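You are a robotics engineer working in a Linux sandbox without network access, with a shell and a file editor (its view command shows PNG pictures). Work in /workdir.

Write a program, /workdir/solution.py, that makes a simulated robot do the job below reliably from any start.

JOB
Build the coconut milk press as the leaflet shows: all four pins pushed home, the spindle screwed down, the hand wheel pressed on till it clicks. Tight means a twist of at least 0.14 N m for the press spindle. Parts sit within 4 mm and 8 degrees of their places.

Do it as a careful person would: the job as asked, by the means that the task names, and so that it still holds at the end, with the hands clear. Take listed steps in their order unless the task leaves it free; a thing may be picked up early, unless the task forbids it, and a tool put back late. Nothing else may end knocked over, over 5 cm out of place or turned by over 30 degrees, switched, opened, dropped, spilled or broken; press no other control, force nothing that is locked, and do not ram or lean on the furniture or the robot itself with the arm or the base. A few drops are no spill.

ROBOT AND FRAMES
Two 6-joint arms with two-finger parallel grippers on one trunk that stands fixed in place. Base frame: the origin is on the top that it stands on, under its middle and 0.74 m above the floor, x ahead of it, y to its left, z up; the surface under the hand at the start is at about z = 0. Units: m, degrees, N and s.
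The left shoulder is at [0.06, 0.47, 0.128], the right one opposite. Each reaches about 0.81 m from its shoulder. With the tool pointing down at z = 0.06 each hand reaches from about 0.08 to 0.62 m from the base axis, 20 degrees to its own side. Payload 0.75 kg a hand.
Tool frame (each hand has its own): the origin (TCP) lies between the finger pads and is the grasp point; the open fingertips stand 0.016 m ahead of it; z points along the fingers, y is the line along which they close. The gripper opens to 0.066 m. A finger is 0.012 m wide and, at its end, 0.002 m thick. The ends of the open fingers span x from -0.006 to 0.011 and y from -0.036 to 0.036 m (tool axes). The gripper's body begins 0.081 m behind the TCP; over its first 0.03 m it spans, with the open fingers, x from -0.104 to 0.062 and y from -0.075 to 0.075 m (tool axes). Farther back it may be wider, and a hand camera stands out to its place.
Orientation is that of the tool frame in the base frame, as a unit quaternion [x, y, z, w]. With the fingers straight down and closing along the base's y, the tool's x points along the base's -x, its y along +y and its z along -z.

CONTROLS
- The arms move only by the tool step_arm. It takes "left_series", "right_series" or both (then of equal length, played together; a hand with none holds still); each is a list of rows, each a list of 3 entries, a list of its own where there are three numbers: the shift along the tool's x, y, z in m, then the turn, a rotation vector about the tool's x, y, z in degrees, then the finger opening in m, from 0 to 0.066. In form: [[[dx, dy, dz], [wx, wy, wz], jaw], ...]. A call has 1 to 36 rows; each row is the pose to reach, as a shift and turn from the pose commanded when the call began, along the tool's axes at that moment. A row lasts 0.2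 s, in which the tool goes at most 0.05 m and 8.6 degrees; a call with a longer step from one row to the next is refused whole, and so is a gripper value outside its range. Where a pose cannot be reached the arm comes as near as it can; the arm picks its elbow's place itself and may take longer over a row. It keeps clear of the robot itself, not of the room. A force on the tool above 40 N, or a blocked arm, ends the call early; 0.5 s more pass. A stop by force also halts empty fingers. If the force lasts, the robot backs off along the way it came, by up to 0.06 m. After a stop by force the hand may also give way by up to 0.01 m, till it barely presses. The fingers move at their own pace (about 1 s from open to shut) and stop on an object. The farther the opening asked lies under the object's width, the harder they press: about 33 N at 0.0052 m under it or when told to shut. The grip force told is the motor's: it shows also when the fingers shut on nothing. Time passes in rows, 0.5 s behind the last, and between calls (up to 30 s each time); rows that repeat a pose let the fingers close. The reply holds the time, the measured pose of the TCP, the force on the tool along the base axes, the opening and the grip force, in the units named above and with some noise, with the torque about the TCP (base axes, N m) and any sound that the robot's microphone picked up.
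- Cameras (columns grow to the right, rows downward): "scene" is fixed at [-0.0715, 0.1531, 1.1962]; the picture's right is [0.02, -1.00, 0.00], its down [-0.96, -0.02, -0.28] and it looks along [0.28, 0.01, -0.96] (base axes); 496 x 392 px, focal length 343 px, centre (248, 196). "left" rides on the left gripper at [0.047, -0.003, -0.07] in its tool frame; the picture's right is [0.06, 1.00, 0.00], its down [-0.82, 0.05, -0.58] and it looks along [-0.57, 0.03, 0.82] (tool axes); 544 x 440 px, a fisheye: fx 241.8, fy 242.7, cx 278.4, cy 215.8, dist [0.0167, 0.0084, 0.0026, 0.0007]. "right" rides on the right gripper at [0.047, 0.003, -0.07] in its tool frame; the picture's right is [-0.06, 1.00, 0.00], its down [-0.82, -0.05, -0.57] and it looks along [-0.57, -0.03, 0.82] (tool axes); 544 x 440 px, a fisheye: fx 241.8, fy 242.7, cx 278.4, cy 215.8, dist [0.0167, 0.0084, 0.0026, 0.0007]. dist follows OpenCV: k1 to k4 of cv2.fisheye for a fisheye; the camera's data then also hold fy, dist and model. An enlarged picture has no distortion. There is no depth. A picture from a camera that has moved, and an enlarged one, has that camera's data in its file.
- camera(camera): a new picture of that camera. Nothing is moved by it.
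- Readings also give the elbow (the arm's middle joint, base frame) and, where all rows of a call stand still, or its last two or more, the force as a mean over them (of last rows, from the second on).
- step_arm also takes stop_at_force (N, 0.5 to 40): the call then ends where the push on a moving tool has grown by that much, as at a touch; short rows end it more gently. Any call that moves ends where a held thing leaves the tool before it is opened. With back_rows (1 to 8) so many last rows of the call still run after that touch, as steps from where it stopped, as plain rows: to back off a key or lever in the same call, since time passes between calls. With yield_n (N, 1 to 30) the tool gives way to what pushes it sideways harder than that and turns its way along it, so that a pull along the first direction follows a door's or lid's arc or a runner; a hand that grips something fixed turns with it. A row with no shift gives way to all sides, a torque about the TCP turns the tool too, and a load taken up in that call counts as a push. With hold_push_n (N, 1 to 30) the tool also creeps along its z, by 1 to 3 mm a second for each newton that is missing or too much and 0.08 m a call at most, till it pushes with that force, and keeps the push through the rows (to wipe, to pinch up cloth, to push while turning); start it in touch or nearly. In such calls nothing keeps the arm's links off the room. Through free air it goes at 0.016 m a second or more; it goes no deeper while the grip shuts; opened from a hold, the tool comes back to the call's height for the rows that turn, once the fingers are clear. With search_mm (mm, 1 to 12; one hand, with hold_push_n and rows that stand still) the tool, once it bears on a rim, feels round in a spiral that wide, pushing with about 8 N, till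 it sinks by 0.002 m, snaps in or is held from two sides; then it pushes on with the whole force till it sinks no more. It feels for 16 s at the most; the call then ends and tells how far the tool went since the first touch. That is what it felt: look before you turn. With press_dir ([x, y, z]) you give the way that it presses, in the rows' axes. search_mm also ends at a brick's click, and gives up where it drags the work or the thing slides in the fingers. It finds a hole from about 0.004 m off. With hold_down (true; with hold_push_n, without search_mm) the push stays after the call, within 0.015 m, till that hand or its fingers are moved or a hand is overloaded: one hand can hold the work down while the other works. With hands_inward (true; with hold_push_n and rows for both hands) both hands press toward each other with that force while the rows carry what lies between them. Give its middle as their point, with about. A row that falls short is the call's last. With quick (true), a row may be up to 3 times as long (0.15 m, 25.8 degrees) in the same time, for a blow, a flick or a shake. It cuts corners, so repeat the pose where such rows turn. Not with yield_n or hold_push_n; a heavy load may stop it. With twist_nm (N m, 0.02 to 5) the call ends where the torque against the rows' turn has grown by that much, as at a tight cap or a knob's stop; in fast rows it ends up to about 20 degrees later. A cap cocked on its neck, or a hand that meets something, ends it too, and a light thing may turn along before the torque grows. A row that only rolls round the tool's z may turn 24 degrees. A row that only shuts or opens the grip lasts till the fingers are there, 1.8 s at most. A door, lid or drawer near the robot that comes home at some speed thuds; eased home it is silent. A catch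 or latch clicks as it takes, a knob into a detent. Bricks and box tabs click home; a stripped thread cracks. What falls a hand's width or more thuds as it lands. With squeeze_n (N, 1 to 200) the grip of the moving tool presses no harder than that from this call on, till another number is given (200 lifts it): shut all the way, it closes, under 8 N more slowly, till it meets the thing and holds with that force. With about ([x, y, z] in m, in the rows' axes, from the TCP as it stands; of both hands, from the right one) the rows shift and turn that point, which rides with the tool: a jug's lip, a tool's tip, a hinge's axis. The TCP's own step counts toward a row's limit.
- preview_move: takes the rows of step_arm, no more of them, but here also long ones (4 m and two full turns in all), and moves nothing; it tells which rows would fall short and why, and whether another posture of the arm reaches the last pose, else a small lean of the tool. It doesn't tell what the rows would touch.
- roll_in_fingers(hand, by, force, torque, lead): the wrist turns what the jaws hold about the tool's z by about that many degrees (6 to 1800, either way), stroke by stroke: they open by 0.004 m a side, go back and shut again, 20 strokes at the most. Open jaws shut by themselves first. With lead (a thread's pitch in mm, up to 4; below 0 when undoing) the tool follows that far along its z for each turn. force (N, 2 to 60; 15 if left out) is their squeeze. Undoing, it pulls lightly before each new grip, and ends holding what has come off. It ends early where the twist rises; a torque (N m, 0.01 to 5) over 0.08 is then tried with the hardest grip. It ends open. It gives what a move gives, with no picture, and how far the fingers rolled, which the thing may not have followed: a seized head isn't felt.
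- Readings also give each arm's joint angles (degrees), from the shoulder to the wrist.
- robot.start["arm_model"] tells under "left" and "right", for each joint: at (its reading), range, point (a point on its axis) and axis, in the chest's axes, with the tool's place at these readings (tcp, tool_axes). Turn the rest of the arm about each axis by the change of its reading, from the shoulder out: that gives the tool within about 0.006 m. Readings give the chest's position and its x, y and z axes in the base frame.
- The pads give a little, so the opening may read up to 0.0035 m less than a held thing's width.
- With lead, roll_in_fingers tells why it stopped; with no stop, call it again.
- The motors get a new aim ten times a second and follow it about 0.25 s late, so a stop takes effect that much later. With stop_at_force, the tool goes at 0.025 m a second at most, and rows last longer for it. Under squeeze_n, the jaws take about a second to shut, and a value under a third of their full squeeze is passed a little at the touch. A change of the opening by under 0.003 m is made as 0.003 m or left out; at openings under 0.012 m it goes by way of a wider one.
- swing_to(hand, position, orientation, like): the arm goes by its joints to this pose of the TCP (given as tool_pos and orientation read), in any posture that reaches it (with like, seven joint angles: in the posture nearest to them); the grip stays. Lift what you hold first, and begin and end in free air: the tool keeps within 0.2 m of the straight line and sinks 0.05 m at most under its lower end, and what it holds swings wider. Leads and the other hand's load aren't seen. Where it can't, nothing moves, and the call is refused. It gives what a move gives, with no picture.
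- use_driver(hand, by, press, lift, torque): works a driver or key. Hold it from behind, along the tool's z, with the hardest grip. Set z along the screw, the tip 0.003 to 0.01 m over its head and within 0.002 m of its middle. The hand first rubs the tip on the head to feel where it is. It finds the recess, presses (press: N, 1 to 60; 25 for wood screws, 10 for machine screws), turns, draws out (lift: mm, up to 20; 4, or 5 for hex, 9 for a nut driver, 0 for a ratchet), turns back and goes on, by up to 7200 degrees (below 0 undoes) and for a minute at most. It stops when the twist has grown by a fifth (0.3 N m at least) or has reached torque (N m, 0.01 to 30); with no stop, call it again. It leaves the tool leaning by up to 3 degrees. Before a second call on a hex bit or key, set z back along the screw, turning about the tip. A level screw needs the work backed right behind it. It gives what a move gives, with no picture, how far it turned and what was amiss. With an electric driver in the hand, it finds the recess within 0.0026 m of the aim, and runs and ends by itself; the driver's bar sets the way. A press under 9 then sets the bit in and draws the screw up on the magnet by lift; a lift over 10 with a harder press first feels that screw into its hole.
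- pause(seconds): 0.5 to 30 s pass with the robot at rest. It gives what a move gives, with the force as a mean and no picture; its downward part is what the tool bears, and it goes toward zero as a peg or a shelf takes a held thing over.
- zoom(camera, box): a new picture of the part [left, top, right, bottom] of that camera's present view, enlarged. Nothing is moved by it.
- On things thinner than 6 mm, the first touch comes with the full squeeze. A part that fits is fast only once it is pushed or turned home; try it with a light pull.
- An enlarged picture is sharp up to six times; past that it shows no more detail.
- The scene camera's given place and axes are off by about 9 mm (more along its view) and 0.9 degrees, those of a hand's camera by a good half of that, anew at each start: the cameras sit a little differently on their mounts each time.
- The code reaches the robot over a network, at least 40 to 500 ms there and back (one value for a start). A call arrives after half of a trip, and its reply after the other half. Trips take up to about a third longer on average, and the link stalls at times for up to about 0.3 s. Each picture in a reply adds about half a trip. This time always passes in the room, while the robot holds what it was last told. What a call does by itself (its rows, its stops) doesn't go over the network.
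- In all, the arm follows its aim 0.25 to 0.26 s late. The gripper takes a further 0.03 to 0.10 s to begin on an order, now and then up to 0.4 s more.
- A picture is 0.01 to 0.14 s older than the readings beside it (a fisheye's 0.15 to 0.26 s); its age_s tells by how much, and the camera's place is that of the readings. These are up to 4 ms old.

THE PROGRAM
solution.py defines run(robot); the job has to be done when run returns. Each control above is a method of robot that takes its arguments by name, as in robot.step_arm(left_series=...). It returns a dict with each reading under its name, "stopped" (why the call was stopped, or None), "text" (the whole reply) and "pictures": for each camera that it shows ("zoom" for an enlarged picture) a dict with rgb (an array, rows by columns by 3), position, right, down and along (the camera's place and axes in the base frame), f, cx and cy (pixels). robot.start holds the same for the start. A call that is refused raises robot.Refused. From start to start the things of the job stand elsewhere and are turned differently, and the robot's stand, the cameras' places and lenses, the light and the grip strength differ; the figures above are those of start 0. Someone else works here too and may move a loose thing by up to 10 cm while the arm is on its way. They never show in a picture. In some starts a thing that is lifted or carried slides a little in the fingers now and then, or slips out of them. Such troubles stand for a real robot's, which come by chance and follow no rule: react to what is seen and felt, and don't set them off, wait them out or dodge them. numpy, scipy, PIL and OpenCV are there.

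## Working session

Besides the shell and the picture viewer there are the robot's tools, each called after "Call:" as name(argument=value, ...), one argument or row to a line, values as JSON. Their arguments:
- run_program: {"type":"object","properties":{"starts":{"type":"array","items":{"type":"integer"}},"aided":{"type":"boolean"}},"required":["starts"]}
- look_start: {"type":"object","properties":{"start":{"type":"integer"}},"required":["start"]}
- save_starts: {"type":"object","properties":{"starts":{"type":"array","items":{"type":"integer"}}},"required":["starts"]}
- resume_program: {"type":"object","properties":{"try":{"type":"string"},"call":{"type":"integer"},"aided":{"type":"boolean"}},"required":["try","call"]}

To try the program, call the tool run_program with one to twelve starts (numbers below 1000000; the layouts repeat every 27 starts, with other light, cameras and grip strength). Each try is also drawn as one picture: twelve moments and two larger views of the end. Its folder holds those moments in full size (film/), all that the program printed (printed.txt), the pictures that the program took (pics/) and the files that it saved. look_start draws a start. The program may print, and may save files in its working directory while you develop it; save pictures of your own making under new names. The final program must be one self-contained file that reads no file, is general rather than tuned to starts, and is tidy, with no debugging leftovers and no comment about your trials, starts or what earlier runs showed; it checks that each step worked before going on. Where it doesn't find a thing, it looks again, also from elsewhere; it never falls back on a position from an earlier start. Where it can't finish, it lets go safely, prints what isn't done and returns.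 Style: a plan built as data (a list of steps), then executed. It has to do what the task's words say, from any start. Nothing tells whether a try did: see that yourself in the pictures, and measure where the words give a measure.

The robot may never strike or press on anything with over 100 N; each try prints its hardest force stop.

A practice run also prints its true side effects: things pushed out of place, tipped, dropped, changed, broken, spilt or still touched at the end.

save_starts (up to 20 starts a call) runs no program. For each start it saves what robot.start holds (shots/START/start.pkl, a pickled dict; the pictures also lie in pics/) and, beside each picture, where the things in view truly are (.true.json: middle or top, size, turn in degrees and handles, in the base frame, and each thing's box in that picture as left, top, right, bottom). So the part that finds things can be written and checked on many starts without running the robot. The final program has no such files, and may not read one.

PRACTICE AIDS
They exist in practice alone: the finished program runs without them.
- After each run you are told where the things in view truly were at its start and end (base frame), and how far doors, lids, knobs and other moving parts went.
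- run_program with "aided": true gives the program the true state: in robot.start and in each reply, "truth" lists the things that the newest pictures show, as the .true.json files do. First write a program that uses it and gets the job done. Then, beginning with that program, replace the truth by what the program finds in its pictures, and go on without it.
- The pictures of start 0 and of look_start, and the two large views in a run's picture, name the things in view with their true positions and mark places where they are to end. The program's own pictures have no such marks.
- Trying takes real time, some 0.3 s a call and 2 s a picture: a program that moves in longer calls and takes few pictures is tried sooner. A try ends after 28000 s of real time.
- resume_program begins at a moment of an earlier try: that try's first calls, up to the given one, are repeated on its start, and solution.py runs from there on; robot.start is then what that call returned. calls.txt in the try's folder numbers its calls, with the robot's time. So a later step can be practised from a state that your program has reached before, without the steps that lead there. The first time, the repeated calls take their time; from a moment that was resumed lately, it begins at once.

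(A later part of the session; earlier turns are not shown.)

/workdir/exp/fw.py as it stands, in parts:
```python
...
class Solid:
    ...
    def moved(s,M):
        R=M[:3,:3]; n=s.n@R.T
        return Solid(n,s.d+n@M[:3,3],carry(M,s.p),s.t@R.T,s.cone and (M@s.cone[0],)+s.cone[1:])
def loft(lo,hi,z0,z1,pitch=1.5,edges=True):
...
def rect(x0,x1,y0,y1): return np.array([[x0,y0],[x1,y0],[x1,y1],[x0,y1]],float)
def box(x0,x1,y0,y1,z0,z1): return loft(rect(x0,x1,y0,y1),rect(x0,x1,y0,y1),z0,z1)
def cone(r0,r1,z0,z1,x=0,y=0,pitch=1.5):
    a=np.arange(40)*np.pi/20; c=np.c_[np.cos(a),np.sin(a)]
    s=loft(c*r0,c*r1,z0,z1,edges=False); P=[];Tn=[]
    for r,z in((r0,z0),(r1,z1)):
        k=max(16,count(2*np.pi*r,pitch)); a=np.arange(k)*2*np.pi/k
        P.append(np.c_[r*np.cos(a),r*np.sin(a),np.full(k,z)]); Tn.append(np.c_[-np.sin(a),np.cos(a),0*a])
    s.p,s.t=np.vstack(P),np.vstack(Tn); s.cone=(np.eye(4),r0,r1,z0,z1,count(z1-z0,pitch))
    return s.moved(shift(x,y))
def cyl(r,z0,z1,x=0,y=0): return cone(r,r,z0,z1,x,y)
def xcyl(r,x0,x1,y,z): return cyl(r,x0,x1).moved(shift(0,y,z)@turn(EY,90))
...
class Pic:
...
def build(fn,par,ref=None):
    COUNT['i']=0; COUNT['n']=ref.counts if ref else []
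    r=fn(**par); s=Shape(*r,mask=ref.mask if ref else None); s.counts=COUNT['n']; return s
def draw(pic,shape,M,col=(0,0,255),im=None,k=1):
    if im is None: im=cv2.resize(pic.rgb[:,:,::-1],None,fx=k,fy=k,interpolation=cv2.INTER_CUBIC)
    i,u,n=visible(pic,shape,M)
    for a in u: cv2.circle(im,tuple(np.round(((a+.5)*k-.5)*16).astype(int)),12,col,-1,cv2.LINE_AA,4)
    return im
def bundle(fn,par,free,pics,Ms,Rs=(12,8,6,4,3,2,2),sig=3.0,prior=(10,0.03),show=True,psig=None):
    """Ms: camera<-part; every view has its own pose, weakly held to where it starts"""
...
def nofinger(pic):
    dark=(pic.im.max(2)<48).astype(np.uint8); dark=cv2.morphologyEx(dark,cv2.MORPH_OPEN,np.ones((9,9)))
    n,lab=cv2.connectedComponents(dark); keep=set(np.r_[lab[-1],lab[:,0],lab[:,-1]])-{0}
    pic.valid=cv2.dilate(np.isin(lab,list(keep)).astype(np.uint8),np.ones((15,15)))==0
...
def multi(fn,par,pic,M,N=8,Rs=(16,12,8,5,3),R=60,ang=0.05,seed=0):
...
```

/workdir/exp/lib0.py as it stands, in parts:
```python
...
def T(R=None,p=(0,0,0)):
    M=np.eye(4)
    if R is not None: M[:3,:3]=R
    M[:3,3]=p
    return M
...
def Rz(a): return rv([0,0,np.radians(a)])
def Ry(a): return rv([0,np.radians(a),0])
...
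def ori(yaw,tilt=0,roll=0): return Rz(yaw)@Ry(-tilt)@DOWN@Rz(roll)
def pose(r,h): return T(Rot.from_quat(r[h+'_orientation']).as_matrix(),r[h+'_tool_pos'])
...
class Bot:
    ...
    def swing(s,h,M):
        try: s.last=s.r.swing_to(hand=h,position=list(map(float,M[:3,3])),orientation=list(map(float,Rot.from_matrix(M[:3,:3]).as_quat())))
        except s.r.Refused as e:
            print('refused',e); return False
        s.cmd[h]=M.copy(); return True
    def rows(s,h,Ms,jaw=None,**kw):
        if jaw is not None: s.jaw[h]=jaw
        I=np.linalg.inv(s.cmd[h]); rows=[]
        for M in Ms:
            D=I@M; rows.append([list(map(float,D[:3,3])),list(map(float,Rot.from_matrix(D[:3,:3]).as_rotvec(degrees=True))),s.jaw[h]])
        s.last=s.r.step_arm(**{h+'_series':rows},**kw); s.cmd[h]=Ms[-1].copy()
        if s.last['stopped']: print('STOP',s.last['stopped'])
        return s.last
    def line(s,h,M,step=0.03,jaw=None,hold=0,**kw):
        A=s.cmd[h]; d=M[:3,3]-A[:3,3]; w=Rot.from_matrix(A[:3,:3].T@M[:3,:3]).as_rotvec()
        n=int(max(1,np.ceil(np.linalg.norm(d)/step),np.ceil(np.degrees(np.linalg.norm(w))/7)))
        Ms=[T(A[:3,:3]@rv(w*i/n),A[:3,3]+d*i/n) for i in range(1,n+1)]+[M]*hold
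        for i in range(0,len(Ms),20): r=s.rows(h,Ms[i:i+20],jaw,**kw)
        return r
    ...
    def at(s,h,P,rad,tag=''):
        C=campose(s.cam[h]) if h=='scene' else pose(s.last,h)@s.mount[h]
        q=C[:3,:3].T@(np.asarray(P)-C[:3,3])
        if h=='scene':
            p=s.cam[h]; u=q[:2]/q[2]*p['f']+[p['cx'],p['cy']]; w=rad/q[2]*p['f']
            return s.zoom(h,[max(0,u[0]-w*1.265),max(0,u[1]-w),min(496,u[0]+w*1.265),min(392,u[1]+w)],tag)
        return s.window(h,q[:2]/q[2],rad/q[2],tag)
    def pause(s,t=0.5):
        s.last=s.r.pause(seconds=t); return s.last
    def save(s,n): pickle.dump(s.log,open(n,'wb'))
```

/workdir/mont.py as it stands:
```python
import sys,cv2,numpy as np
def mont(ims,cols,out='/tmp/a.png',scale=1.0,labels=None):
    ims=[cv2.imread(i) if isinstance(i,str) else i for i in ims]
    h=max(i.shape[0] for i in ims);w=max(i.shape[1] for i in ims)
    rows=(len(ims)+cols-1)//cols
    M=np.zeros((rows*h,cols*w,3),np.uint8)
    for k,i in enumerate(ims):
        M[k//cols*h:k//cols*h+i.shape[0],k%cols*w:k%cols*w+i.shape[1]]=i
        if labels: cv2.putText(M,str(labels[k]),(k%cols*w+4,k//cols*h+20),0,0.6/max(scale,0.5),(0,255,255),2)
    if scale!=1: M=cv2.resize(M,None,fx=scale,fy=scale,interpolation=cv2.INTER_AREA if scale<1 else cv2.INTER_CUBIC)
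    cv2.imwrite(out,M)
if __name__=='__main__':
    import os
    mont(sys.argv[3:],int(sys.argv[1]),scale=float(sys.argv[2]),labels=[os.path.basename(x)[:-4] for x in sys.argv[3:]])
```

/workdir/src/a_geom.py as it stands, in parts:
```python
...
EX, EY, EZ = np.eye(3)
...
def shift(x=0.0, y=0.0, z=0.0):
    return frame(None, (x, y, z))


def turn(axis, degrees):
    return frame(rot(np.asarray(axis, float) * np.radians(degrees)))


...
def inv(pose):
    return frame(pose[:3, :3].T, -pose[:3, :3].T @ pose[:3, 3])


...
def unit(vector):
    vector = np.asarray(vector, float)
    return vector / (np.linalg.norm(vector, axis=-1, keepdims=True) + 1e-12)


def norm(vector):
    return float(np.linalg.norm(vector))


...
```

View /tmp/a.png

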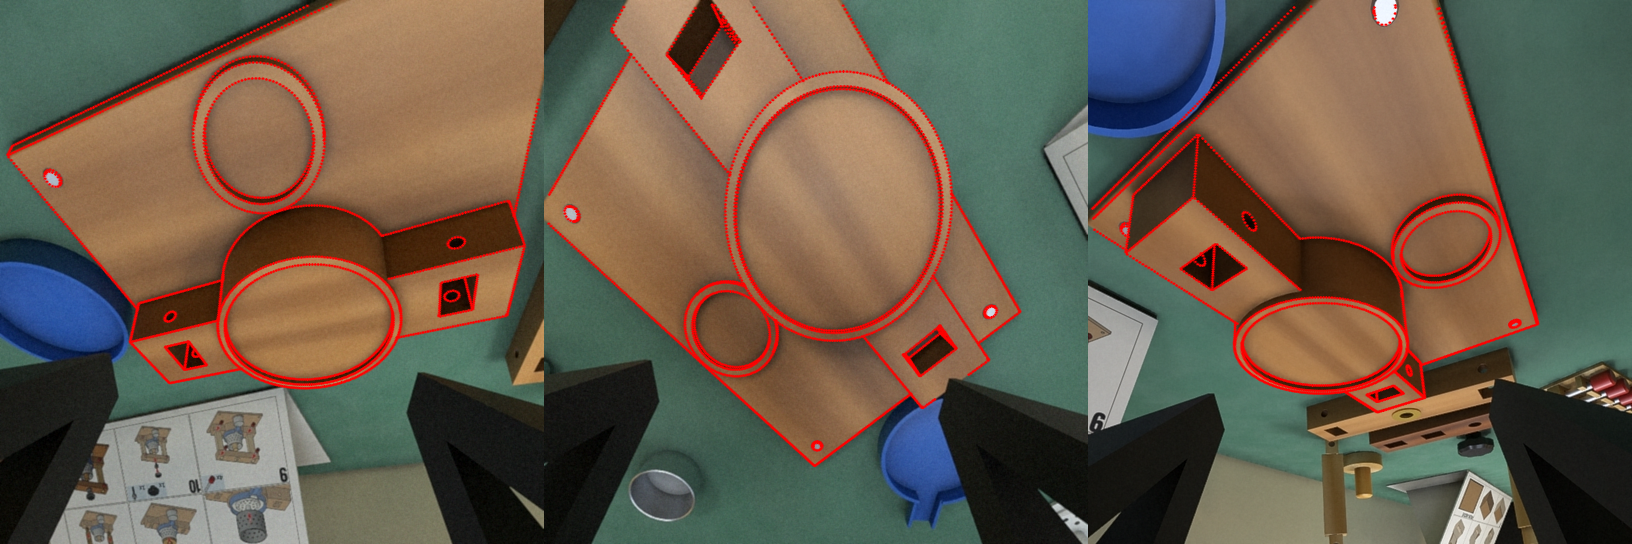

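```bash
cd /workdir; cat >> exp/lib0.py <<'E'
SG={'left':-1,'right':1}
def fk(h,q):
    s=SG[h]; R1=Rz(s*q[0]); p=np.array([0.06,-0.47*s,0.128])+R1@Ry(q[1])@[0.05955,0,0.3]
    R=R1@Ry(q[1]+q[2]); p=p+R[:,2]*0.3; R=R@Rz(s*q[3])@Ry(q[4])@Rz(s*q[5])
    return T(R,p+R[:,2]*0.1998)
def joints(r,h): return np.delete(np.array(r[h+'_joint angles']),2)
def ik(h,M,near=None):
    s=SG[h]; w=M[:3,3]-0.1998*M[:3,2]-[0.06,-0.47*s,0.128]; a=np.hypot(0.05955,0.3); d=np.linalg.norm(w)
    q1=np.degrees(np.arctan2(w[1],w[0])); e=np.arctan2(np.hypot(w[0],w[1]),w[2])
    u=np.degrees(e-np.arccos((a*a+d*d-0.09)/(2*a*d))); f=np.degrees(e+np.arccos((0.09+d*d-a*a)/(0.6*d)))
    q2=u-np.degrees(np.arctan2(0.05955,0.3)); W=(Rz(q1)@Ry(f)).T@M[:3,:3]
    return np.array([s*q1,q2,f-q2,s*np.degrees(np.arctan2(W[1,2],W[0,2])),np.degrees(np.arccos(W[2,2])),s*np.degrees(np.arctan2(W[2,1],-W[2,0]))])
E
cat > /tmp/t.py <<'E'
import sys; sys.path.insert(0,'/workdir/exp')
from lib0 import *
L=pickle.load(open('/workdir/data/geo0.pkl','rb'))
for l in L[16::3]:
    h=l['cam']; r=l['read']; M=pose(r,h); q=joints(r,h); D=np.linalg.inv(M)@fk(h,q)
    print(h,(D[:3,3]*1000).round(1),Rot.from_matrix(D[:3,:3]).as_rotvec(degrees=True).round(2),(ik(h,M)-q).round(2),r['chest position'])
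E
python3 /tmp/t.py
cat > exp/e2.py <<'E'
def run(robot):
    b=Bot(robot)
    tr={}
    for t in robot.start['truth']: tr.setdefault(t['name'],[]).append(np.array(t['centre']))
    def above(h,P,dist,yaw,tilt,roll,rads,tag,off=0.45,zhi=0.24):
        R=ori(yaw,tilt,roll); C=T(R)@b.mount[h]
        d=C[:3,2]-off*C[:3,1]; d/=np.linalg.norm(d)
        p=np.asarray(P)-dist*d-C[:3,3]
        if p[2]<0.06: print(tag,'low',p); return
        hi=T(R,p); hi[2,3]=max(p[2],zhi)
        if not b.swing(h,hi): print(tag); return
        b.line(h,T(R,p)); b.pause(1)
        for r in rads:
            if np.isscalar(r): b.at(h,P,r,tag)
            else: b.at(h,np.array(P)+[0,0,r[0]],r[1],tag)
        b.line(h,hi)
    U=[u for u in tr['pine upright'] if u[1]>0.6][0]
    h='left'
    for yaw,tilt in((37,45),(0,45),(70,45)):
        above(h,U,0.26,yaw,tilt,0,[0.11,(0.07,0.04),(-0.065,0.04)],'upright',off=0.4,zhi=0.27)
    for yaw in(0,-30): above(h,tr['hand wheel'][0],0.24,yaw,45,0,[0.045],'wheel',off=0.4,zhi=0.27)
    above(h,tr['wooden plunger'][0],0.26,15,45,0,[0.065],'plunger',off=0.3,zhi=0.3)
    above(h,tr['press spindle'][0],0.18,-100,35,0,[0.06],'spindle',off=0.4,zhi=0.27)
    above(h,[0.231,0.515,0.01],0.22,100,40,0,[0.1],'pins',off=0.4,zhi=0.27)
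    above(h,tr['cross beam'][0],0.24,-60,40,0,[0.13],'beam',off=0.4,zhi=0.27)
    b.swing('left',T(ori(-20),[0.3,0.42,0.25]))
    h='right'
    above(h,tr['steel cup'][0],0.2,80,45,0,[0.05],'cup',off=0.3,zhi=0.2)
    above(h,tr['steel cup'][0],0.2,80,20,0,[0.05],'cup',off=0.45,zhi=0.2)
    for yaw,tilt in((60,45),(20,30),(100,30),(60,10)):
        above(h,tr['spouted drip pan'][0],0.21,yaw,tilt,0,[0.085],'pan',off=0.4,zhi=0.18)
    above(h,tr['drain disc'][0],0.2,40,45,0,[0.06],'disc',off=0.3,zhi=0.2)
    above(h,tr['perforated sleeve'][0],0.2,70,40,0,[0.07],'sleeve',off=0.3,zhi=0.2)
    b.save('log.pkl')
    # joint response
    h='left'; M0=T(ori(0),[0.35,0.2,0.2]); b.swing(h,M0); q0=ik(h,M0); rec=[]
    def note(tag):
        r=b.last; e=ik(h,pose(r,h))-q0; rec.append((tag,ik(h,b.cmd[h])-q0,e))
        print(tag,'cmd',(ik(h,b.cmd[h])-q0).round(2),'got',e.round(2),'mm',((pose(r,h)-M0)[:3,3]*1000).round(1),r[h+'_wrist_force'])
    note('swing')
    for t in(0.5,1,3,10): b.pause(t); note('pause%g'%t)
    for a in [0.3,0.6,0.9,1.2,1.5,2,1.7,1.4,1.1,0.8,0.5,0.2,-0.1,-0.4,-1]:
        b.rows(h,[fk(h,q0+a)]); note('step')
    b.pause(3); note('pause3')
    for k in range(2):
        b.rows(h,[fk(h,q0+a) for a in [1.5,1.5,-1.2,-1.2,0.9,0.9,-0.7,-0.7,0.5,0.5,-0.35,-0.35,0.2,0.2,0]]); note('dither')
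        b.pause(2); note('pause')
        b.rows(h,[fk(h,q0+3)]);note('away')
E
cat exp/lib0.py exp/e2.py > solution.py
```

```text
left [-0.4  0.   0.1] [-0.02  0.02 -0.02] [-0.   -0.09  0.1   0.02 -0.03 -0.03] [-0.0002, -0.0001, 0.1281]
left [-0.1  0.3 -0.2] [-0.02  0.03  0.01] [ 0.05 -0.01  0.06  0.   -0.07  0.05] [-0.0002, -0.0001, 0.1281]
left [ 0.2 -0.   0.5] [-0.08  0.05  0.11] [-0.02 -0.05 -0.02 -0.   -0.02  0.09] [-0.0002, -0.0001, 0.1281]
left [0.4 0.2 0.1] [-0.06  0.08 -0.02] [-0.03  0.02 -0.03 -0.   -0.09 -0.05] [-0.0002, -0.0001, 0.1281]
left [-0.1 -0.1 -0.1] [-0.06 -0.07  0.12] [-0.05  0.02 -0.02  0.06  0.06  0.07] [-0.0002, -0.0001, 0.1281]
left [-0.2  0.1  0.2] [0.   0.05 0.  ] [ 0.03 -0.07  0.04 -0.   -0.02  0.03] [-0.0002, -0.0001, 0.1281]
left [ 0.  -0.1  0.1] [-0.    0.03  0.11] [-0.04  0.   -0.02  0.03  0.01  0.06] [-0.0002, -0.0001, 0.1281]
left [ 0.5  0.1 -0.4] [0.02 0.04 0.05] [ 0.05 -0.03  0.11  0.04 -0.09  0.1 ] [-0.0002, -0.0001, 0.1281]
left [-0. -0.  0.] [ 0.01  0.01 -0.06] [-0.01 -0.01 -0.    0.01 -0.   -0.07] [-0.0002, -0.0001, 0.1281]
right [ 0.  -0.2  0.3] [0.03 0.08 0.03] [ 0.03 -0.05  0.   -0.03 -0.04  0.01] [-0.0002, -0.0001, 0.1281]
right [-0.1  0.2 -0.1] [ 0.02  0.03 -0.06] [-0.05  0.01  0.02  0.09 -0.03 -0.05] [-0.0002, -0.0001, 0.1281]
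```

Call:
run_program(
  starts=[0],
  aided=true,
)

```text
start 0: the program crashed; ended at 160 s after 116 calls; force stops 0; side effects: none; picture: runs/005_start0/film.png
truly, at the start (base frame, m): steel cup middle [0.164, 0.137, 0.017], turned 15.0 degrees; spouted drip pan middle [0.347, -0.009, 0.011], turned -46.0 degrees; drain disc middle [0.403, -0.174, 0.015], turned 22.0 degrees; perforated sleeve middle [0.179, -0.164, 0.029], turned -28.0 degrees; wooden plunger middle [0.586, 0.549, 0.035], turned 103.0 degrees; pine upright middle [0.566, 0.434, 0.086], turned -36.0 degrees; pine upright middle [0.348, 0.638, 0.086], turned 127.0 degrees; cross beam middle [0.415, 0.362, 0.016], turned -4.0 degrees; cross pin middle [0.211, 0.566, 0.014], turned -69.0 degrees; cross pin middle [0.224, 0.532, 0.014], turned -69.0 degrees; cross pin middle [0.237, 0.499, 0.014], turned -69.0 degrees; cross pin middle [0.25, 0.465, 0.014], turned -69.0 degrees; press spindle middle [0.162, 0.287, 0.013], turned 162.0 degrees; hand wheel middle [0.396, 0.568, 0.015], turned -165.0 degrees; steel spindle middle [0.385, -0.445, 0.085], turned -90.0 degrees; toothed fin middle [0.253, -0.464, 0.032], turned 180.0 degrees
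truly, at the end (base frame, m): steel cup middle [0.164, 0.137, 0.017], turned 15.0 degrees; spouted drip pan middle [0.347, -0.009, 0.011], turned -46.0 degrees; drain disc middle [0.403, -0.174, 0.015], turned 22.0 degrees; perforated sleeve middle [0.179, -0.164, 0.029], turned -28.0 degrees; wooden plunger middle [0.586, 0.549, 0.035], turned 103.0 degrees; pine upright middle [0.566, 0.434, 0.086], turned -36.0 degrees; pine upright middle [0.348, 0.638, 0.086], turned 127.0 degrees; cross beam middle [0.415, 0.362, 0.016], turned -4.0 degrees; cross pin middle [0.211, 0.566, 0.014], turned -69.0 degrees; cross pin middle [0.224, 0.532, 0.014], turned -69.0 degrees; cross pin middle [0.237, 0.499, 0.014], turned -69.0 degrees; cross pin middle [0.25, 0.465, 0.014], turned -69.0 degrees; press spindle middle [0.162, 0.287, 0.013], turned 162.0 degrees; hand wheel middle [0.396, 0.568, 0.015], turned -165.0 degrees; toothed fin middle [0.253, -0.312, 0.032], turned -180.0 degrees; toothed fin middle [0.253, -0.35, 0.032], turned 180.0 degrees
  -11.2] [-1.2, 1.7, 1.9]
step cmd [1.2 1.2 1.2 1.2 1.2 1.2] got [1.06 1.12 1.43 1.   1.12 1.1 ] mm [-13.4  -2.1 -14.8] [-0.6, 0.5, 2.6]
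step cmd [1.5 1.5 1.5 1.5 1.5 1.5] got [1.31 1.34 1.72 1.41 1.02 1.31] mm [-16.   -3.9 -17.7] [0.2, 0.2, 3.2]
step cmd [2. 2. 2. 2. 2. 2.] got [1.9  2.04 1.85 1.69 1.87 1.89] mm [-21.6  -5.4 -22.8] [0.2, -0.3, 2.6]
step cmd [1.7 1.7 1.7 1.7 1.7 1.7] got [1.78 2.11 2.02 1.75 1.88 1.64] mm [-21.6  -4.5 -24.1] [-4.1, 3.4, -1.0]
step cmd [1.4 1.4 1.4 1.4 1.4 1.4] got [1.47 2.11 1.98 1.49 1.68 1.47] mm [-18.9  -3.  -24. ] [-2.5, 2.9, -0.6]
step cmd [1.1 1.1 1.1 1.1 1.1 1.1] got [1.23 2.05 1.96 1.15 1.11 1.25] mm [-15.5  -2.4 -23.7] [-2.9, 1.9, -1.6]
step cmd [0.8 0.8 0.8 0.8 0.8 0.8] got [0.92 2.12 1.39 0.81 1.13 1.08] mm [-11.5  -1.7 -21.4] [-0.1, -0.5, -1.8]
step cmd [0.5 0.5 0.5 0.5 0.5 0.5] got [0.42 2.06 1.29 0.78 0.81 0.59] mm [ -8.   -0.2 -20.6] [-1.7, 1.2, -4.1]
step cmd [0.2 0.2 0.2 0.2 0.2 0.2] got [0.36 2.01 1.01 0.22 0.39 0.22] mm [ -4.5  -0.2 -19. ] [-0.1, 0.2, -3.6]
step cmd [-0.1 -0.1 -0.1 -0.1 -0.1 -0.1] got [ 0.01  1.98  0.59 -0.01 -0.05  0.02] mm [  0.   -0.1 -16.7] [3.0, -4.5, -2.3]
step cmd [-0.4 -0.4 -0.4 -0.4 -0.4 -0.4] got [-0.22  1.87  0.24 -0.56 -0.19 -0.17] mm [  3.7   1.3 -14.2] [2.8, -1.8, -3.3]
step cmd [-1. -1. -1. -1. -1. -1.] got [-1.05  1.27 -0.31 -0.74 -0.75 -0.88] mm [10.6  3.7 -7.2] [2.4, -2.4, -3.8]
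pause3 cmd [-1. -1. -1. -1. -1. -1.] got [-1.08  1.02 -0.42 -0.79 -0.97 -0.9 ] mm [11.5  3.4 -4.9] [4.2, -4.3, -0.1]
dither cmd [ 0.  0. -0. -0.  0.  0.] got [0.08 0.91 0.1  0.2  0.21 0.07] mm [-0.9 -0.9 -6.8] [0.2, -1.7, 0.4]
pause cmd [ 0.  0. -0. -0.  0.  0.] got [0.08 0.88 0.17 0.2  0.17 0.07] mm [-1.  -0.8 -7. ] [0.5, -1.0, -0.3]
Traceback (most recent call last):
  File "solution.py", line 120, in run
    b.rows(h,[fk(h,q0+3)]);note('away')
    ~~~~~~^^^^^^^^^^^^^^^^
  File "solution.py", line 35, in rows
    s.last=s.r.step_arm(**{h+'_series':rows},**kw); s.cmd[h]=Ms[-1].copy()
           ~~~~~~~~~~~~^^^^^^^^^^^^^^^^^^^^^^^^^^^
Refused: row 1 steps farther than a row can; nothing moved
```

```bash
cd /workdir; head -22 runs/005_start0/printed.txt | cut -c1-170; cp runs/005_start0/log.pkl data/geo1.pkl; python3 -c "
import pickle,mont
L=pickle.load(open('data/geo1.pkl','rb'))
print([(i,l['tag']) for i,l in enumerate(L)])
def m(idx,out,c=3,s=1):mont.mont([L[i]['pic']['rgb'][:,:,::-1] for i in idx],c,out,s,[f'{i} {L[i][\"tag\"]}' for i in idx])
m(range(len(L)),'/tmp/a.png',5,0.65)
"
```

```text
swing cmd [0. 0. 0. 0. 0. 0.] got [-0.42 -0.05  0.82  0.28  0.38 -0.44] mm [-2.   4.5 -3.9] [-6.6, 6.0, -2.8]
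pause0.5 cmd [0. 0. 0. 0. 0. 0.] got [-0.26  0.05  0.7   0.2   0.31 -0.27] mm [-2.   3.3 -4. ] [-5.7, 6.1, -2.3]
pause1 cmd [0. 0. 0. 0. 0. 0.] got [-0.24  0.12  0.58  0.2   0.37 -0.26] mm [-1.8  3.  -3.8] [-5.2, 4.9, -1.4]
pause3 cmd [0. 0. 0. 0. 0. 0.] got [-0.21  0.13  0.53  0.21  0.25 -0.23] mm [-1.5  2.4 -3.6] [-3.9, 5.1, -1.0]
pause10 cmd [0. 0. 0. 0. 0. 0.] got [-0.2   0.33  0.31  0.29  0.18 -0.33] mm [-0.8  1.2 -3.9] [-3.4, 3.7, 0.6]
step cmd [0.3 0.3 0.3 0.3 0.3 0.3] got [ 0.21  0.29  0.4   0.22  0.04 -0.03] mm [-2.5 -0.7 -4.1] [-0.4, 0.2, 1.2]
step cmd [0.6 0.6 0.6 0.6 0.6 0.6] got [0.52 0.73 0.58 0.51 0.57 0.25] mm [-6.1 -1.6 -8. ] [0.1, -0.2, 2.4]
step cmd [0.9 0.9 0.9 0.9 0.9 0.9] got [0.78 1.08 0.76 0.75 1.09 0.96] mm [ -9.5  -2.  -11.2] [-1.2, 1.7, 1.9]
step cmd [1.2 1.2 1.2 1.2 1.2 1.2] got [1.06 1.12 1.43 1.   1.12 1.1 ] mm [-13.4  -2.1 -14.8] [-0.6, 0.5, 2.6]
step cmd [1.5 1.5 1.5 1.5 1.5 1.5] got [1.31 1.34 1.72 1.41 1.02 1.31] mm [-16.   -3.9 -17.7] [0.2, 0.2, 3.2]
step cmd [2. 2. 2. 2. 2. 2.] got [1.9  2.04 1.85 1.69 1.87 1.89] mm [-21.6  -5.4 -22.8] [0.2, -0.3, 2.6]
step cmd [1.7 1.7 1.7 1.7 1.7 1.7] got [1.78 2.11 2.02 1.75 1.88 1.64] mm [-21.6  -4.5 -24.1] [-4.1, 3.4, -1.0]
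step cmd [1.4 1.4 1.4 1.4 1.4 1.4] got [1.47 2.11 1.98 1.49 1.68 1.47] mm [-18.9  -3.  -24. ] [-2.5, 2.9, -0.6]
step cmd [1.1 1.1 1.1 1.1 1.1 1.1] got [1.23 2.05 1.96 1.15 1.11 1.25] mm [-15.5  -2.4 -23.7] [-2.9, 1.9, -1.6]
step cmd [0.8 0.8 0.8 0.8 0.8 0.8] got [0.92 2.12 1.39 0.81 1.13 1.08] mm [-11.5  -1.7 -21.4] [-0.1, -0.5, -1.8]
step cmd [0.5 0.5 0.5 0.5 0.5 0.5] got [0.42 2.06 1.29 0.78 0.81 0.59] mm [ -8.   -0.2 -20.6] [-1.7, 1.2, -4.1]
step cmd [0.2 0.2 0.2 0.2 0.2 0.2] got [0.36 2.01 1.01 0.22 0.39 0.22] mm [ -4.5  -0.2 -19. ] [-0.1, 0.2, -3.6]
step cmd [-0.1 -0.1 -0.1 -0.1 -0.1 -0.1] got [ 0.01  1.98  0.59 -0.01 -0.05  0.02] mm [  0.   -0.1 -16.7] [3.0, -4.5, -2.3]
step cmd [-0.4 -0.4 -0.4 -0.4 -0.4 -0.4] got [-0.22  1.87  0.24 -0.56 -0.19 -0.17] mm [  3.7   1.3 -14.2] [2.8, -1.8, -3.3]
step cmd [-1. -1. -1. -1. -1. -1.] got [-1.05  1.27 -0.31 -0.74 -0.75 -0.88] mm [10.6  3.7 -7.2] [2.4, -2.4, -3.8]
pause3 cmd [-1. -1. -1. -1. -1. -1.] got [-1.08  1.02 -0.42 -0.79 -0.97 -0.9 ] mm [11.5  3.4 -4.9] [4.2, -4.3, -0.1]
dither cmd [ 0.  0. -0. -0.  0.  0.] got [0.08 0.91 0.1  0.2  0.21 0.07] mm [-0.9 -0.9 -6.8] [0.2, -1.7, 0.4]
[(0, 'upright'), (1, 'upright'), (2, 'upright'), (3, 'upright'), (4, 'upright'), (5, 'upright'), (6, 'upright'), (7, 'upright'), (8, 'upright'), (9, 'wheel'), (10, 'wheel'), (11, 'plunger'), (12, 'spindle'), (13, 'pins'), (14, 'beam'), (15, 'cup'), (16, 'cup'), (17, 'pan'), (18, 'pan'), (19, 'pan'), (20, 'pan'), (21, 'disc'), (22, 'sleeve')]
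```

View /tmp/a.png

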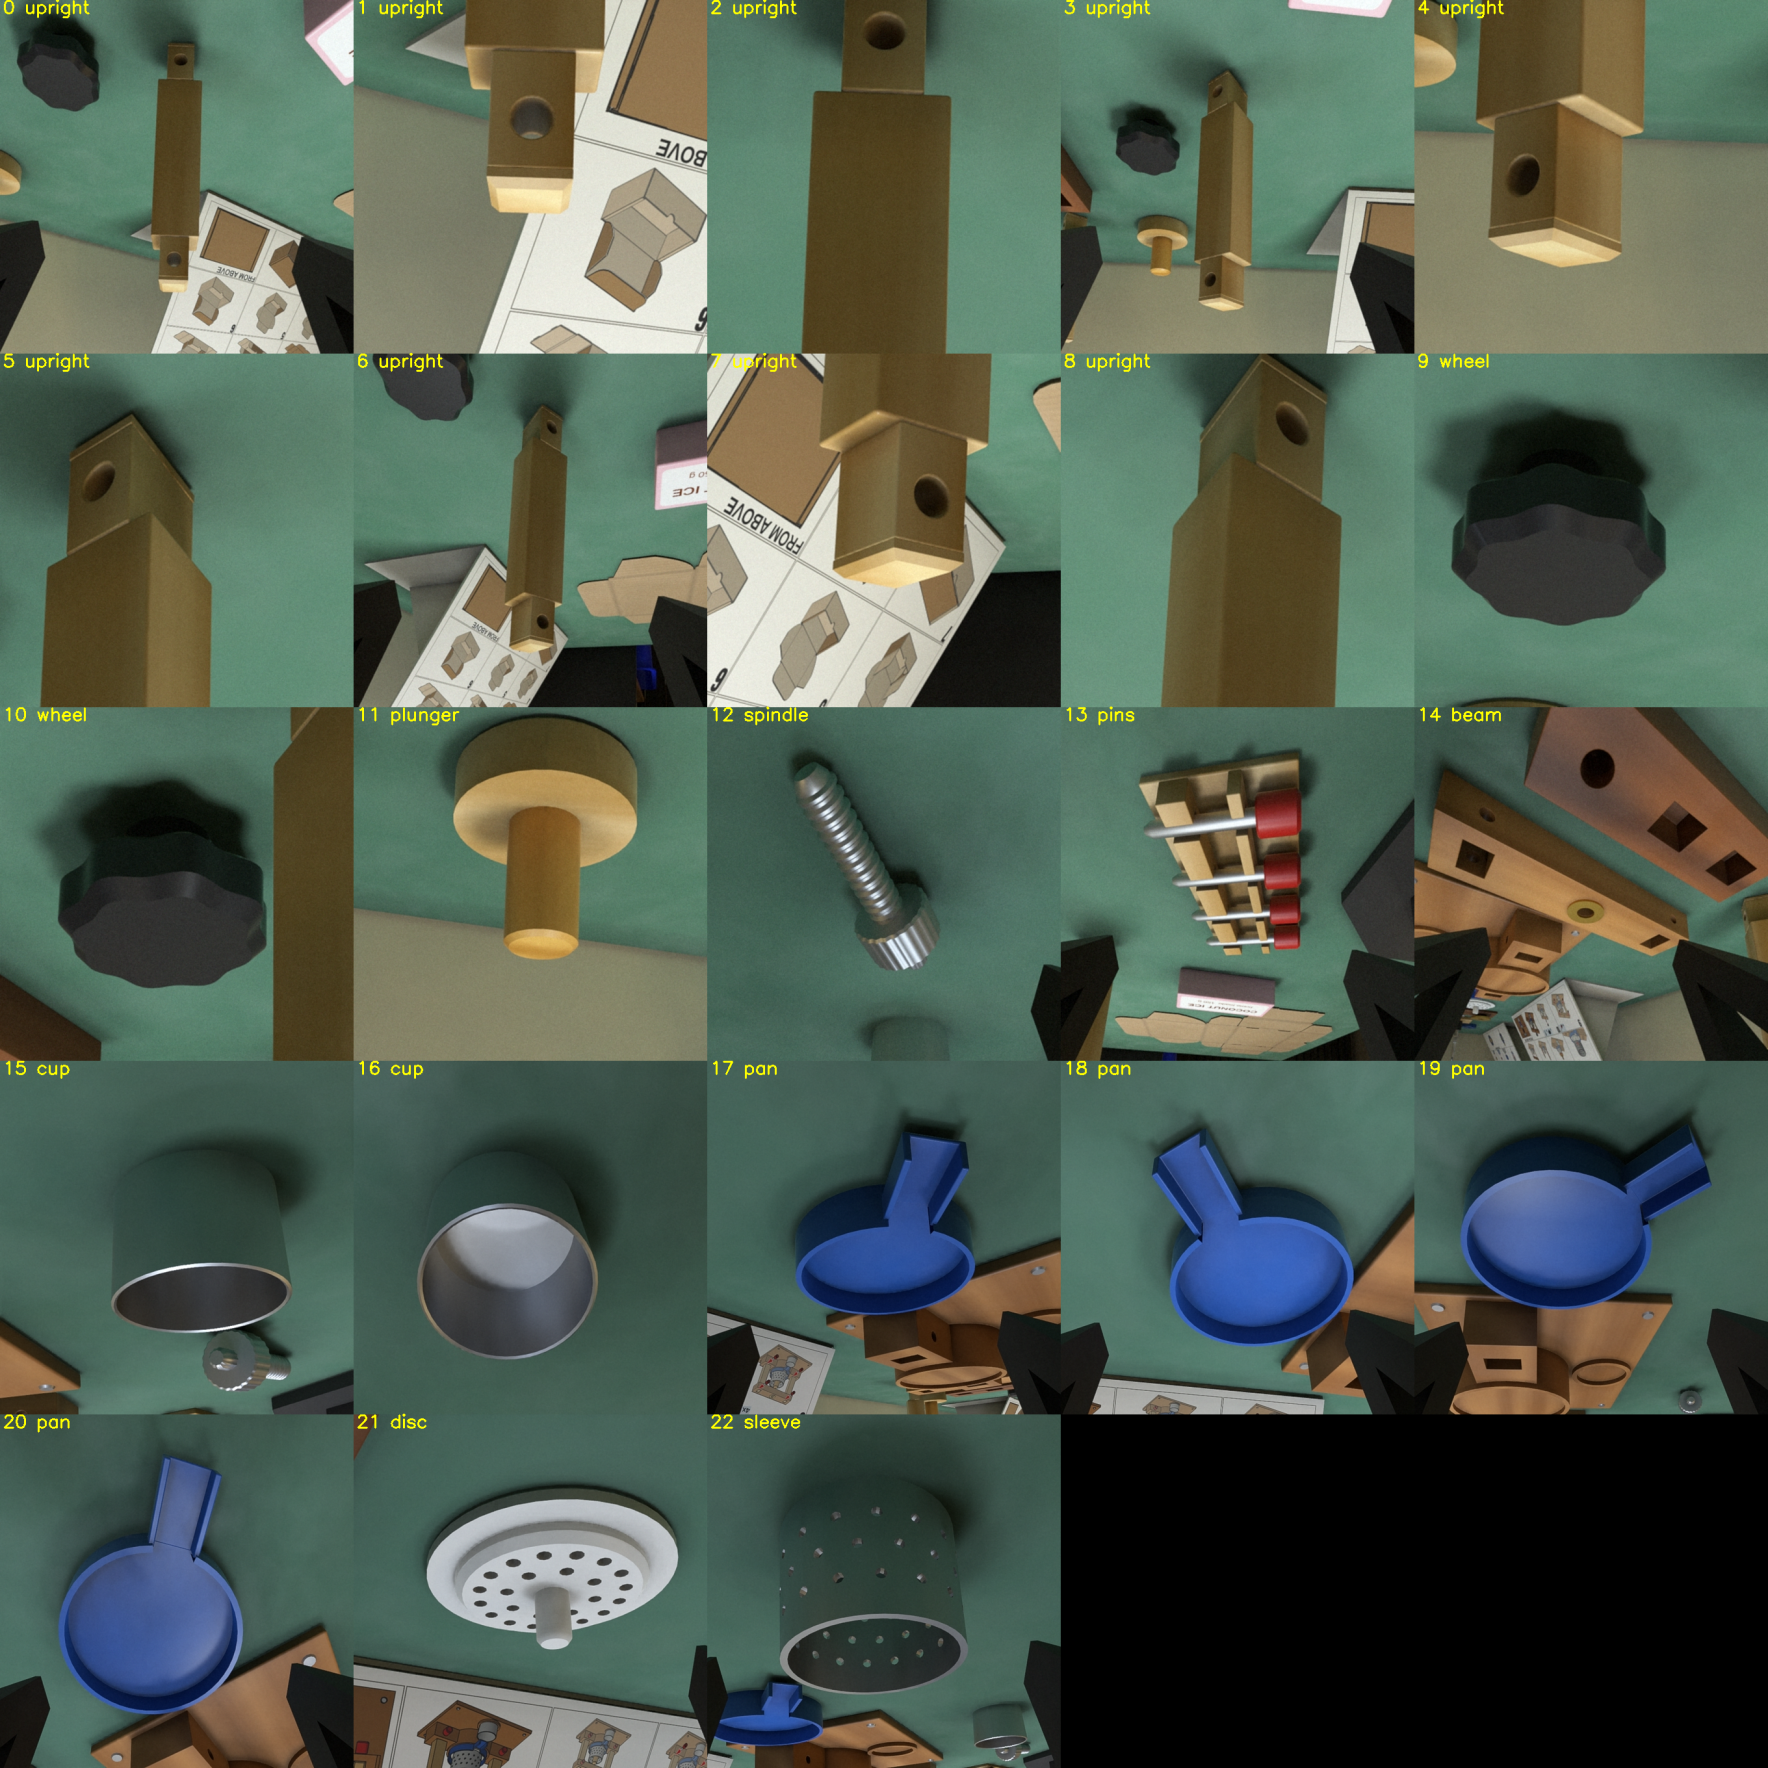

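```bash
cd /workdir; cat > exp/fit_parts.py <<'E'
import sys; sys.path.insert(0,'/workdir/exp')
from fw import *
L=pickle.load(open('/workdir/data/geo0.pkl','rb'))+pickle.load(open('/workdir/data/geo1.pkl','rb'))
def cup(r0,r1,h,w,f): return [cone(r0,r1,0,h)],[cone(r0-w+(r1-r0)*f/h,r1-w,f,h)]
def pan(r,ri,h,f,sw,si,s0,s1,sz,sl,sh,st):
    S=shift(-s0,0,sz)@turn(EY,-sl)
    return [cyl(r,0,h),box(-s1,0,-sw,sw,-st,sh).moved(S)],[cyl(ri,f,h),box(-s1,0,-si,si,0,sh).moved(S),box(-s0-3,-40,-si,si,f,h)]
def disc(r,z1,b0,b1,z2,rs,c,h,h1,h2,rh):
    return [cyl(r,0,z1),cone(b0,b1,z1,z2),cyl(rs,z2,h-c),cone(rs,rs-c,h-c,h)],[]
def sleeve(r,ri,h): return [cyl(r,0,h)],[cyl(ri,0,h)]
def plunger(r,z1,rs,c,h): return [cyl(r,0,z1),cyl(rs,z1,h-c),cone(rs,rs-c,h-c,h)],[]
def upright(a,b,t,tb,L,h,c,cz,zh,rh):
    return [box(-b,b,-a,a,L,h-L),box(-tb,tb,-t,t,cz,h-cz),loft(rect(-tb,tb,-t,t),rect(c-tb,tb-c,c-t,t-c),h-cz,h),loft(rect(c-tb,tb-c,c-t,t-c),rect(-tb,tb,-t,t),0,cz)],[xcyl(rh,-tb,tb,0,zh),xcyl(rh,-tb,tb,0,h-zh)]
def beam(l,w,h,my,ma,mb,rn,hn,rb,zh,rh):
    neg=[cyl(rb,0,hn)]
    for y in(-my,my): neg+=[box(-ma,ma,y-mb,y+mb,0,h),xcyl(rh,-w,-ma,y,zh),xcyl(rh,ma,w,y,zh)]
    return [box(-w,w,-l,l,0,h),cyl(rn,h,hn)],neg
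def pin1(rh,lh,c,rs,L,lt,rt): return [cone(rh-c,rh,0,c),cyl(rh,c,lh-c),cone(rh,rh-c,lh-c,lh),cyl(rs,lh,L-lt),cone(rs,rt,L-lt,L)]
def pins(rh,lh,c,rs,L,lt,rt,pitch,z,x0,x1,w,zp,a0,a1,b0,b1,za,zb,g):
    pos=[box(x0,x1,-w,w,0,zp),box(a0,a1,-w,w,zp,za),box(b0,b1,-w,w,zp,zb)];neg=[]
    for k in(-1.5,-.5,.5,1.5):
        pos+=[s.moved(shift(0,k*pitch,z)@turn(EY,90)) for s in pin1(rh,lh,c,rs,L,lt,rt)]
        neg+=[box(a0,b1,k*pitch-g,k*pitch+g,z+4.6,30)]
    return pos,neg
def spindle(rt,lt,r,z1,rc,z2,rs,L,c):
    return [cone(rt,r,0,lt),cyl(r,lt,z1),cyl(rc,z1,z2),cyl(rs,z2,L-c),cone(rs,rs-c,L-c,L)],[]
def wheel(r,a,k,z1,z2,h,rh):
    t=np.arange(64)*np.pi/32; c=np.c_[np.cos(t),np.sin(t)]; R=r-a+a*np.cos(8*t); dR=-8*a*np.sin(8*t)
    s=cyl(r-2*a-0.6,z1,z2); tt=unit(c*dR[:,None]+c[:,::-1]*[-1,1]*R[:,None])
    s.p=np.vstack([np.c_[c*R[:,None]*kk,np.full(64,z)] for kk,z in((1,z1),(1,z2),(k,h))]); s.t=np.tile(np.c_[tt,0*t],(3,1)); s.cone=None; s.keep=True
    top=cone(r-2*a-0.6,(r-2*a-0.6)*k,z2,h); top.p=top.t=np.zeros((0,3)); top.cone=None
    return [s,top,cyl(rh,0,z1)],[]
def holder(l,w,h,x1,x2,x3,ma,mb,r,zf,zr):
    return [box(-l,l,-w,w,0,h)],[cyl(r,zr,h,x1)]+[box(x-ma,x+ma,-mb,mb,zf,h) for x in(x2,x3)]
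G=49
J={
'cup':(cup,dict(r0=24.5,r1=26.8,h=34,w=1.2,f=1.5),['h'],shift(164,137),[24,33,G+15,G+16]),
'pan':(pan,dict(r=52,ri=48.5,h=22,f=10,sw=12,si=9,s0=50,s1=34,sz=10,sl=5,sh=10,st=3),['r'],shift(347,-9)@turn(EZ,44)@shift(16),[2,45,G+17,G+18,G+19,G+20]),
'disc':(disc,dict(r=45.5,z1=4,b0=35.5,b1=33,z2=10,rs=6,c=1.5,h=30,h1=0,h2=0,rh=0),['h','h1','h2','rh'],shift(403,-174),[41,43,46,G+21]),
'sleeve':(sleeve,dict(r=39.5,ri=36.5,h=58),['h'],shift(179,-164),[42,44,47,G+22]),
'plunger':(plunger,dict(r=35,z1=18,rs=12.5,c=2,h=70),['h'],shift(586,549),[5,32,G+11]),
'upright':(upright,dict(a=15,b=13,t=9,tb=13,L=30,h=172,c=2,cz=2,zh=15,rh=4.4),['h'],shift(348,638)@turn(EZ,37),[7,G,G+3,G+6]),
'beam':(beam,dict(l=115,w=25,h=30,my=90,ma=13.4,mb=9.4,rn=15,hn=32,rb=6.5,zh=15,rh=4.3),['my'],shift(415,362)@turn(EZ,86),[8,29,38,40,G+14]),
'pins':(pins,dict(rh=9,lh=20,c=1,rs=4,L=76,lt=6,rt=2,pitch=36,z=14,x0=-2,x1=72,w=70,zp=4,a0=26,a1=32,b0=50,b1=64,za=19,zb=19,g=4.5),['pitch','z','g'],shift(230.5,515.5)@turn(EZ,21)@shift(-38),[26,35,G+13]),
'spindle':(spindle,dict(rt=3.5,lt=5,r=6,z1=56,rc=15,z2=72,rs=5,L=86,c=1.5),['L'],shift(162,287,11)@turn(EZ,-108)@turn(EY,81)@shift(0,0,-43),[11,25,34,G+12]),
'wheel':(wheel,dict(r=28,a=1.2,k=0.88,z1=12,z2=26,h=30,rh=14),['r','h'],shift(396,568)@turn(EZ,-165),[12,28,37,G+9,G+10]),
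'holder':(holder,dict(l=82,w=25,h=28,x1=-52,x2=0,x3=52,ma=14,mb=10,r=7.5,zf=4,zr=8),['l'],shift(420,455),[15,31,40,G+14]),
}
_b=build
def run(name):
    fn,par,fix,W,ids=J[name]
    if name=='wheel':
        import fw
        ref=fw.build(fn,par); n=192+len(fn(**par)[0][2].p)
        S=fw.Shape
        fw.Shape=lambda pos,neg=(),mask=None:S(pos,neg,np.ones(sum(len(a.p) for a in pos),bool))
    pics=[Pic(L[i]['pic']) for i in ids]; Ms=[]
    for i,p in zip(ids,pics):
        cam=L[i]['cam']
        E={'scene':shift(0,0,-10),'left':shift(12,8,4),'right':shift(15,5,4)}[cam]
        if cam!='scene' and name!='wheel': nofinger(p)
        Ms.append(multi(fn,par,p,inv(p.pose)@E@W,N=4,R=110,ang=0.02,Rs=(12,8,5)))
    par,Ms=bundle(fn,par,[k for k in par if k not in fix],pics,Ms,Rs=(12,10,8,6,6,4,4,3,3,2,2),prior=(10,0.02))
    import fw
    sh=fw.build(fn,par)
    mont.mont([draw(p,sh,M) for p,M in zip(pics,Ms)][-4:],4,f'/tmp/fit_{name}.png')
    if name=='wheel': fw.Shape=S
if __name__=='__main__':
    for n in sys.argv[1:]: print(n); run(n)
E
export OMP_NUM_THREADS=1 OPENBLAS_NUM_THREADS=1
(python3 exp/fit_parts.py cup pan disc sleeve plunger wheel > /tmp/o1.txt 2>&1 &  python3 exp/fit_parts.py upright beam pins spindle holder > /tmp/o2.txt 2>&1; wait); grep -v '^$' /tmp/o1.txt /tmp/o2.txt -h; python3 mont.py 1 0.75 /tmp/fit_{cup,pan,disc,sleeve,plunger}.png; cp /tmp/a.png /tmp/b.png;  python3 mont.py 1 0.75 /tmp/fit_{upright,beam,pins,spindle,wheel}.png
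```

```text
cup
r0=24.97(0.08) r1=27.03(0.06) w=1.56(0.02) f=1.43(0.22)
n/mad [(198, 0.62), (267, 0.1), (286, 0.14), (317, 0.09)]
pan
ri=48.86(0.02) h=21.95(0.07) f=6.80(0.08) sw=12.84(0.03) si=10.38(0.03) s0=47.60(0.10) s1=35.90(0.10) sz=6.20(0.17) sl=0.44(0.21) sh=11.60(0.12) st=0.77(0.14)
n/mad [(875, 0.07), (825, 0.11), (777, 0.12), (801, 0.1), (637, 0.82), (786, 0.1)]
disc
r=47.77(0.12) z1=3.73(0.04) b0=37.98(0.09) b1=34.61(0.09) z2=10.03(0.04) rs=6.79(0.03) c=1.55(0.04)
n/mad [(600, 0.12), (561, 0.12), (628, 0.13), (573, 0.09)]
sleeve
r=39.59(0.08) ri=36.46(0.07)
n/mad [(456, 0.07), (462, 0.07), (334, 0.65), (420, 0.05)]
plunger
r=34.99(0.07) z1=19.09(0.06) rs=12.99(0.04) c=1.45(0.08)
n/mad [(453, 0.47), (320, 0.68), (298, 0.12)]
wheel
a=0.93(0.05) k=0.86(0.00) z1=11.65(0.15) z2=26.20(0.10) rh=13.10(0.17)
n/mad [(122, 0.96), (19, 0.91), (38, 1.0), (74, 0.83), (69, 0.64)]
upright
a=14.73(0.04) b=12.64(0.08) t=8.90(0.04) tb=12.87(0.08) L=29.98(0.15) c=1.85(0.08) cz=2.09(0.09) zh=14.75(0.14) rh=4.20(0.08)
n/mad [(663, 0.11), (375, 0.31), (628, 0.11), (553, 0.25)]
beam
l=114.87(0.06) w=24.95(0.02) h=29.59(0.10) ma=13.46(0.04) mb=9.47(0.03) rn=15.98(0.03) hn=31.89(0.14) rb=7.30(0.05) zh=15.16(0.17) rh=4.44(0.08)
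n/mad [(760, 0.06), (688, 0.11), (979, 0.07), (794, 0.05), (889, 0.12)]
pins
rh=8.72(0.04) lh=19.33(0.07) c=-0.02(0.04) rs=4.04(0.03) L=75.86(0.11) lt=5.57(0.13) rt=0.04(0.12) x0=-1.21(0.06) x1=73.26(0.10) w=70.09(0.06) zp=3.18(0.13) a0=24.56(0.06) a1=30.07(0.06) b0=50.11(0.08) b1=64.82(0.10) za=22.33(0.26) zb=18.88(0.16)
n/mad [(1259, 0.9), (1564, 0.35), (1671, 0.61)]
spindle
rt=2.93(1.71) lt=5.00(3.00) r=6.01(0.14) z1=56.05(0.33) rc=14.97(0.17) z2=72.92(0.20) rs=5.04(0.10) c=1.56(0.15)
n/mad [(127, 0.92), (90, 0.94), (88, 1.1), (112, 0.94)]
holder
w=24.83(0.03) h=28.20(0.36) x1=-55.11(0.09) x2=-0.01(0.09) x3=54.97(0.09) ma=14.23(0.04) mb=10.11(0.03) r=7.92(0.04) zf=5.00(0.35) zr=4.85(0.51)
n/mad [(669, 0.07), (541, 0.17), (688, 0.12), (523, 0.14)]
```

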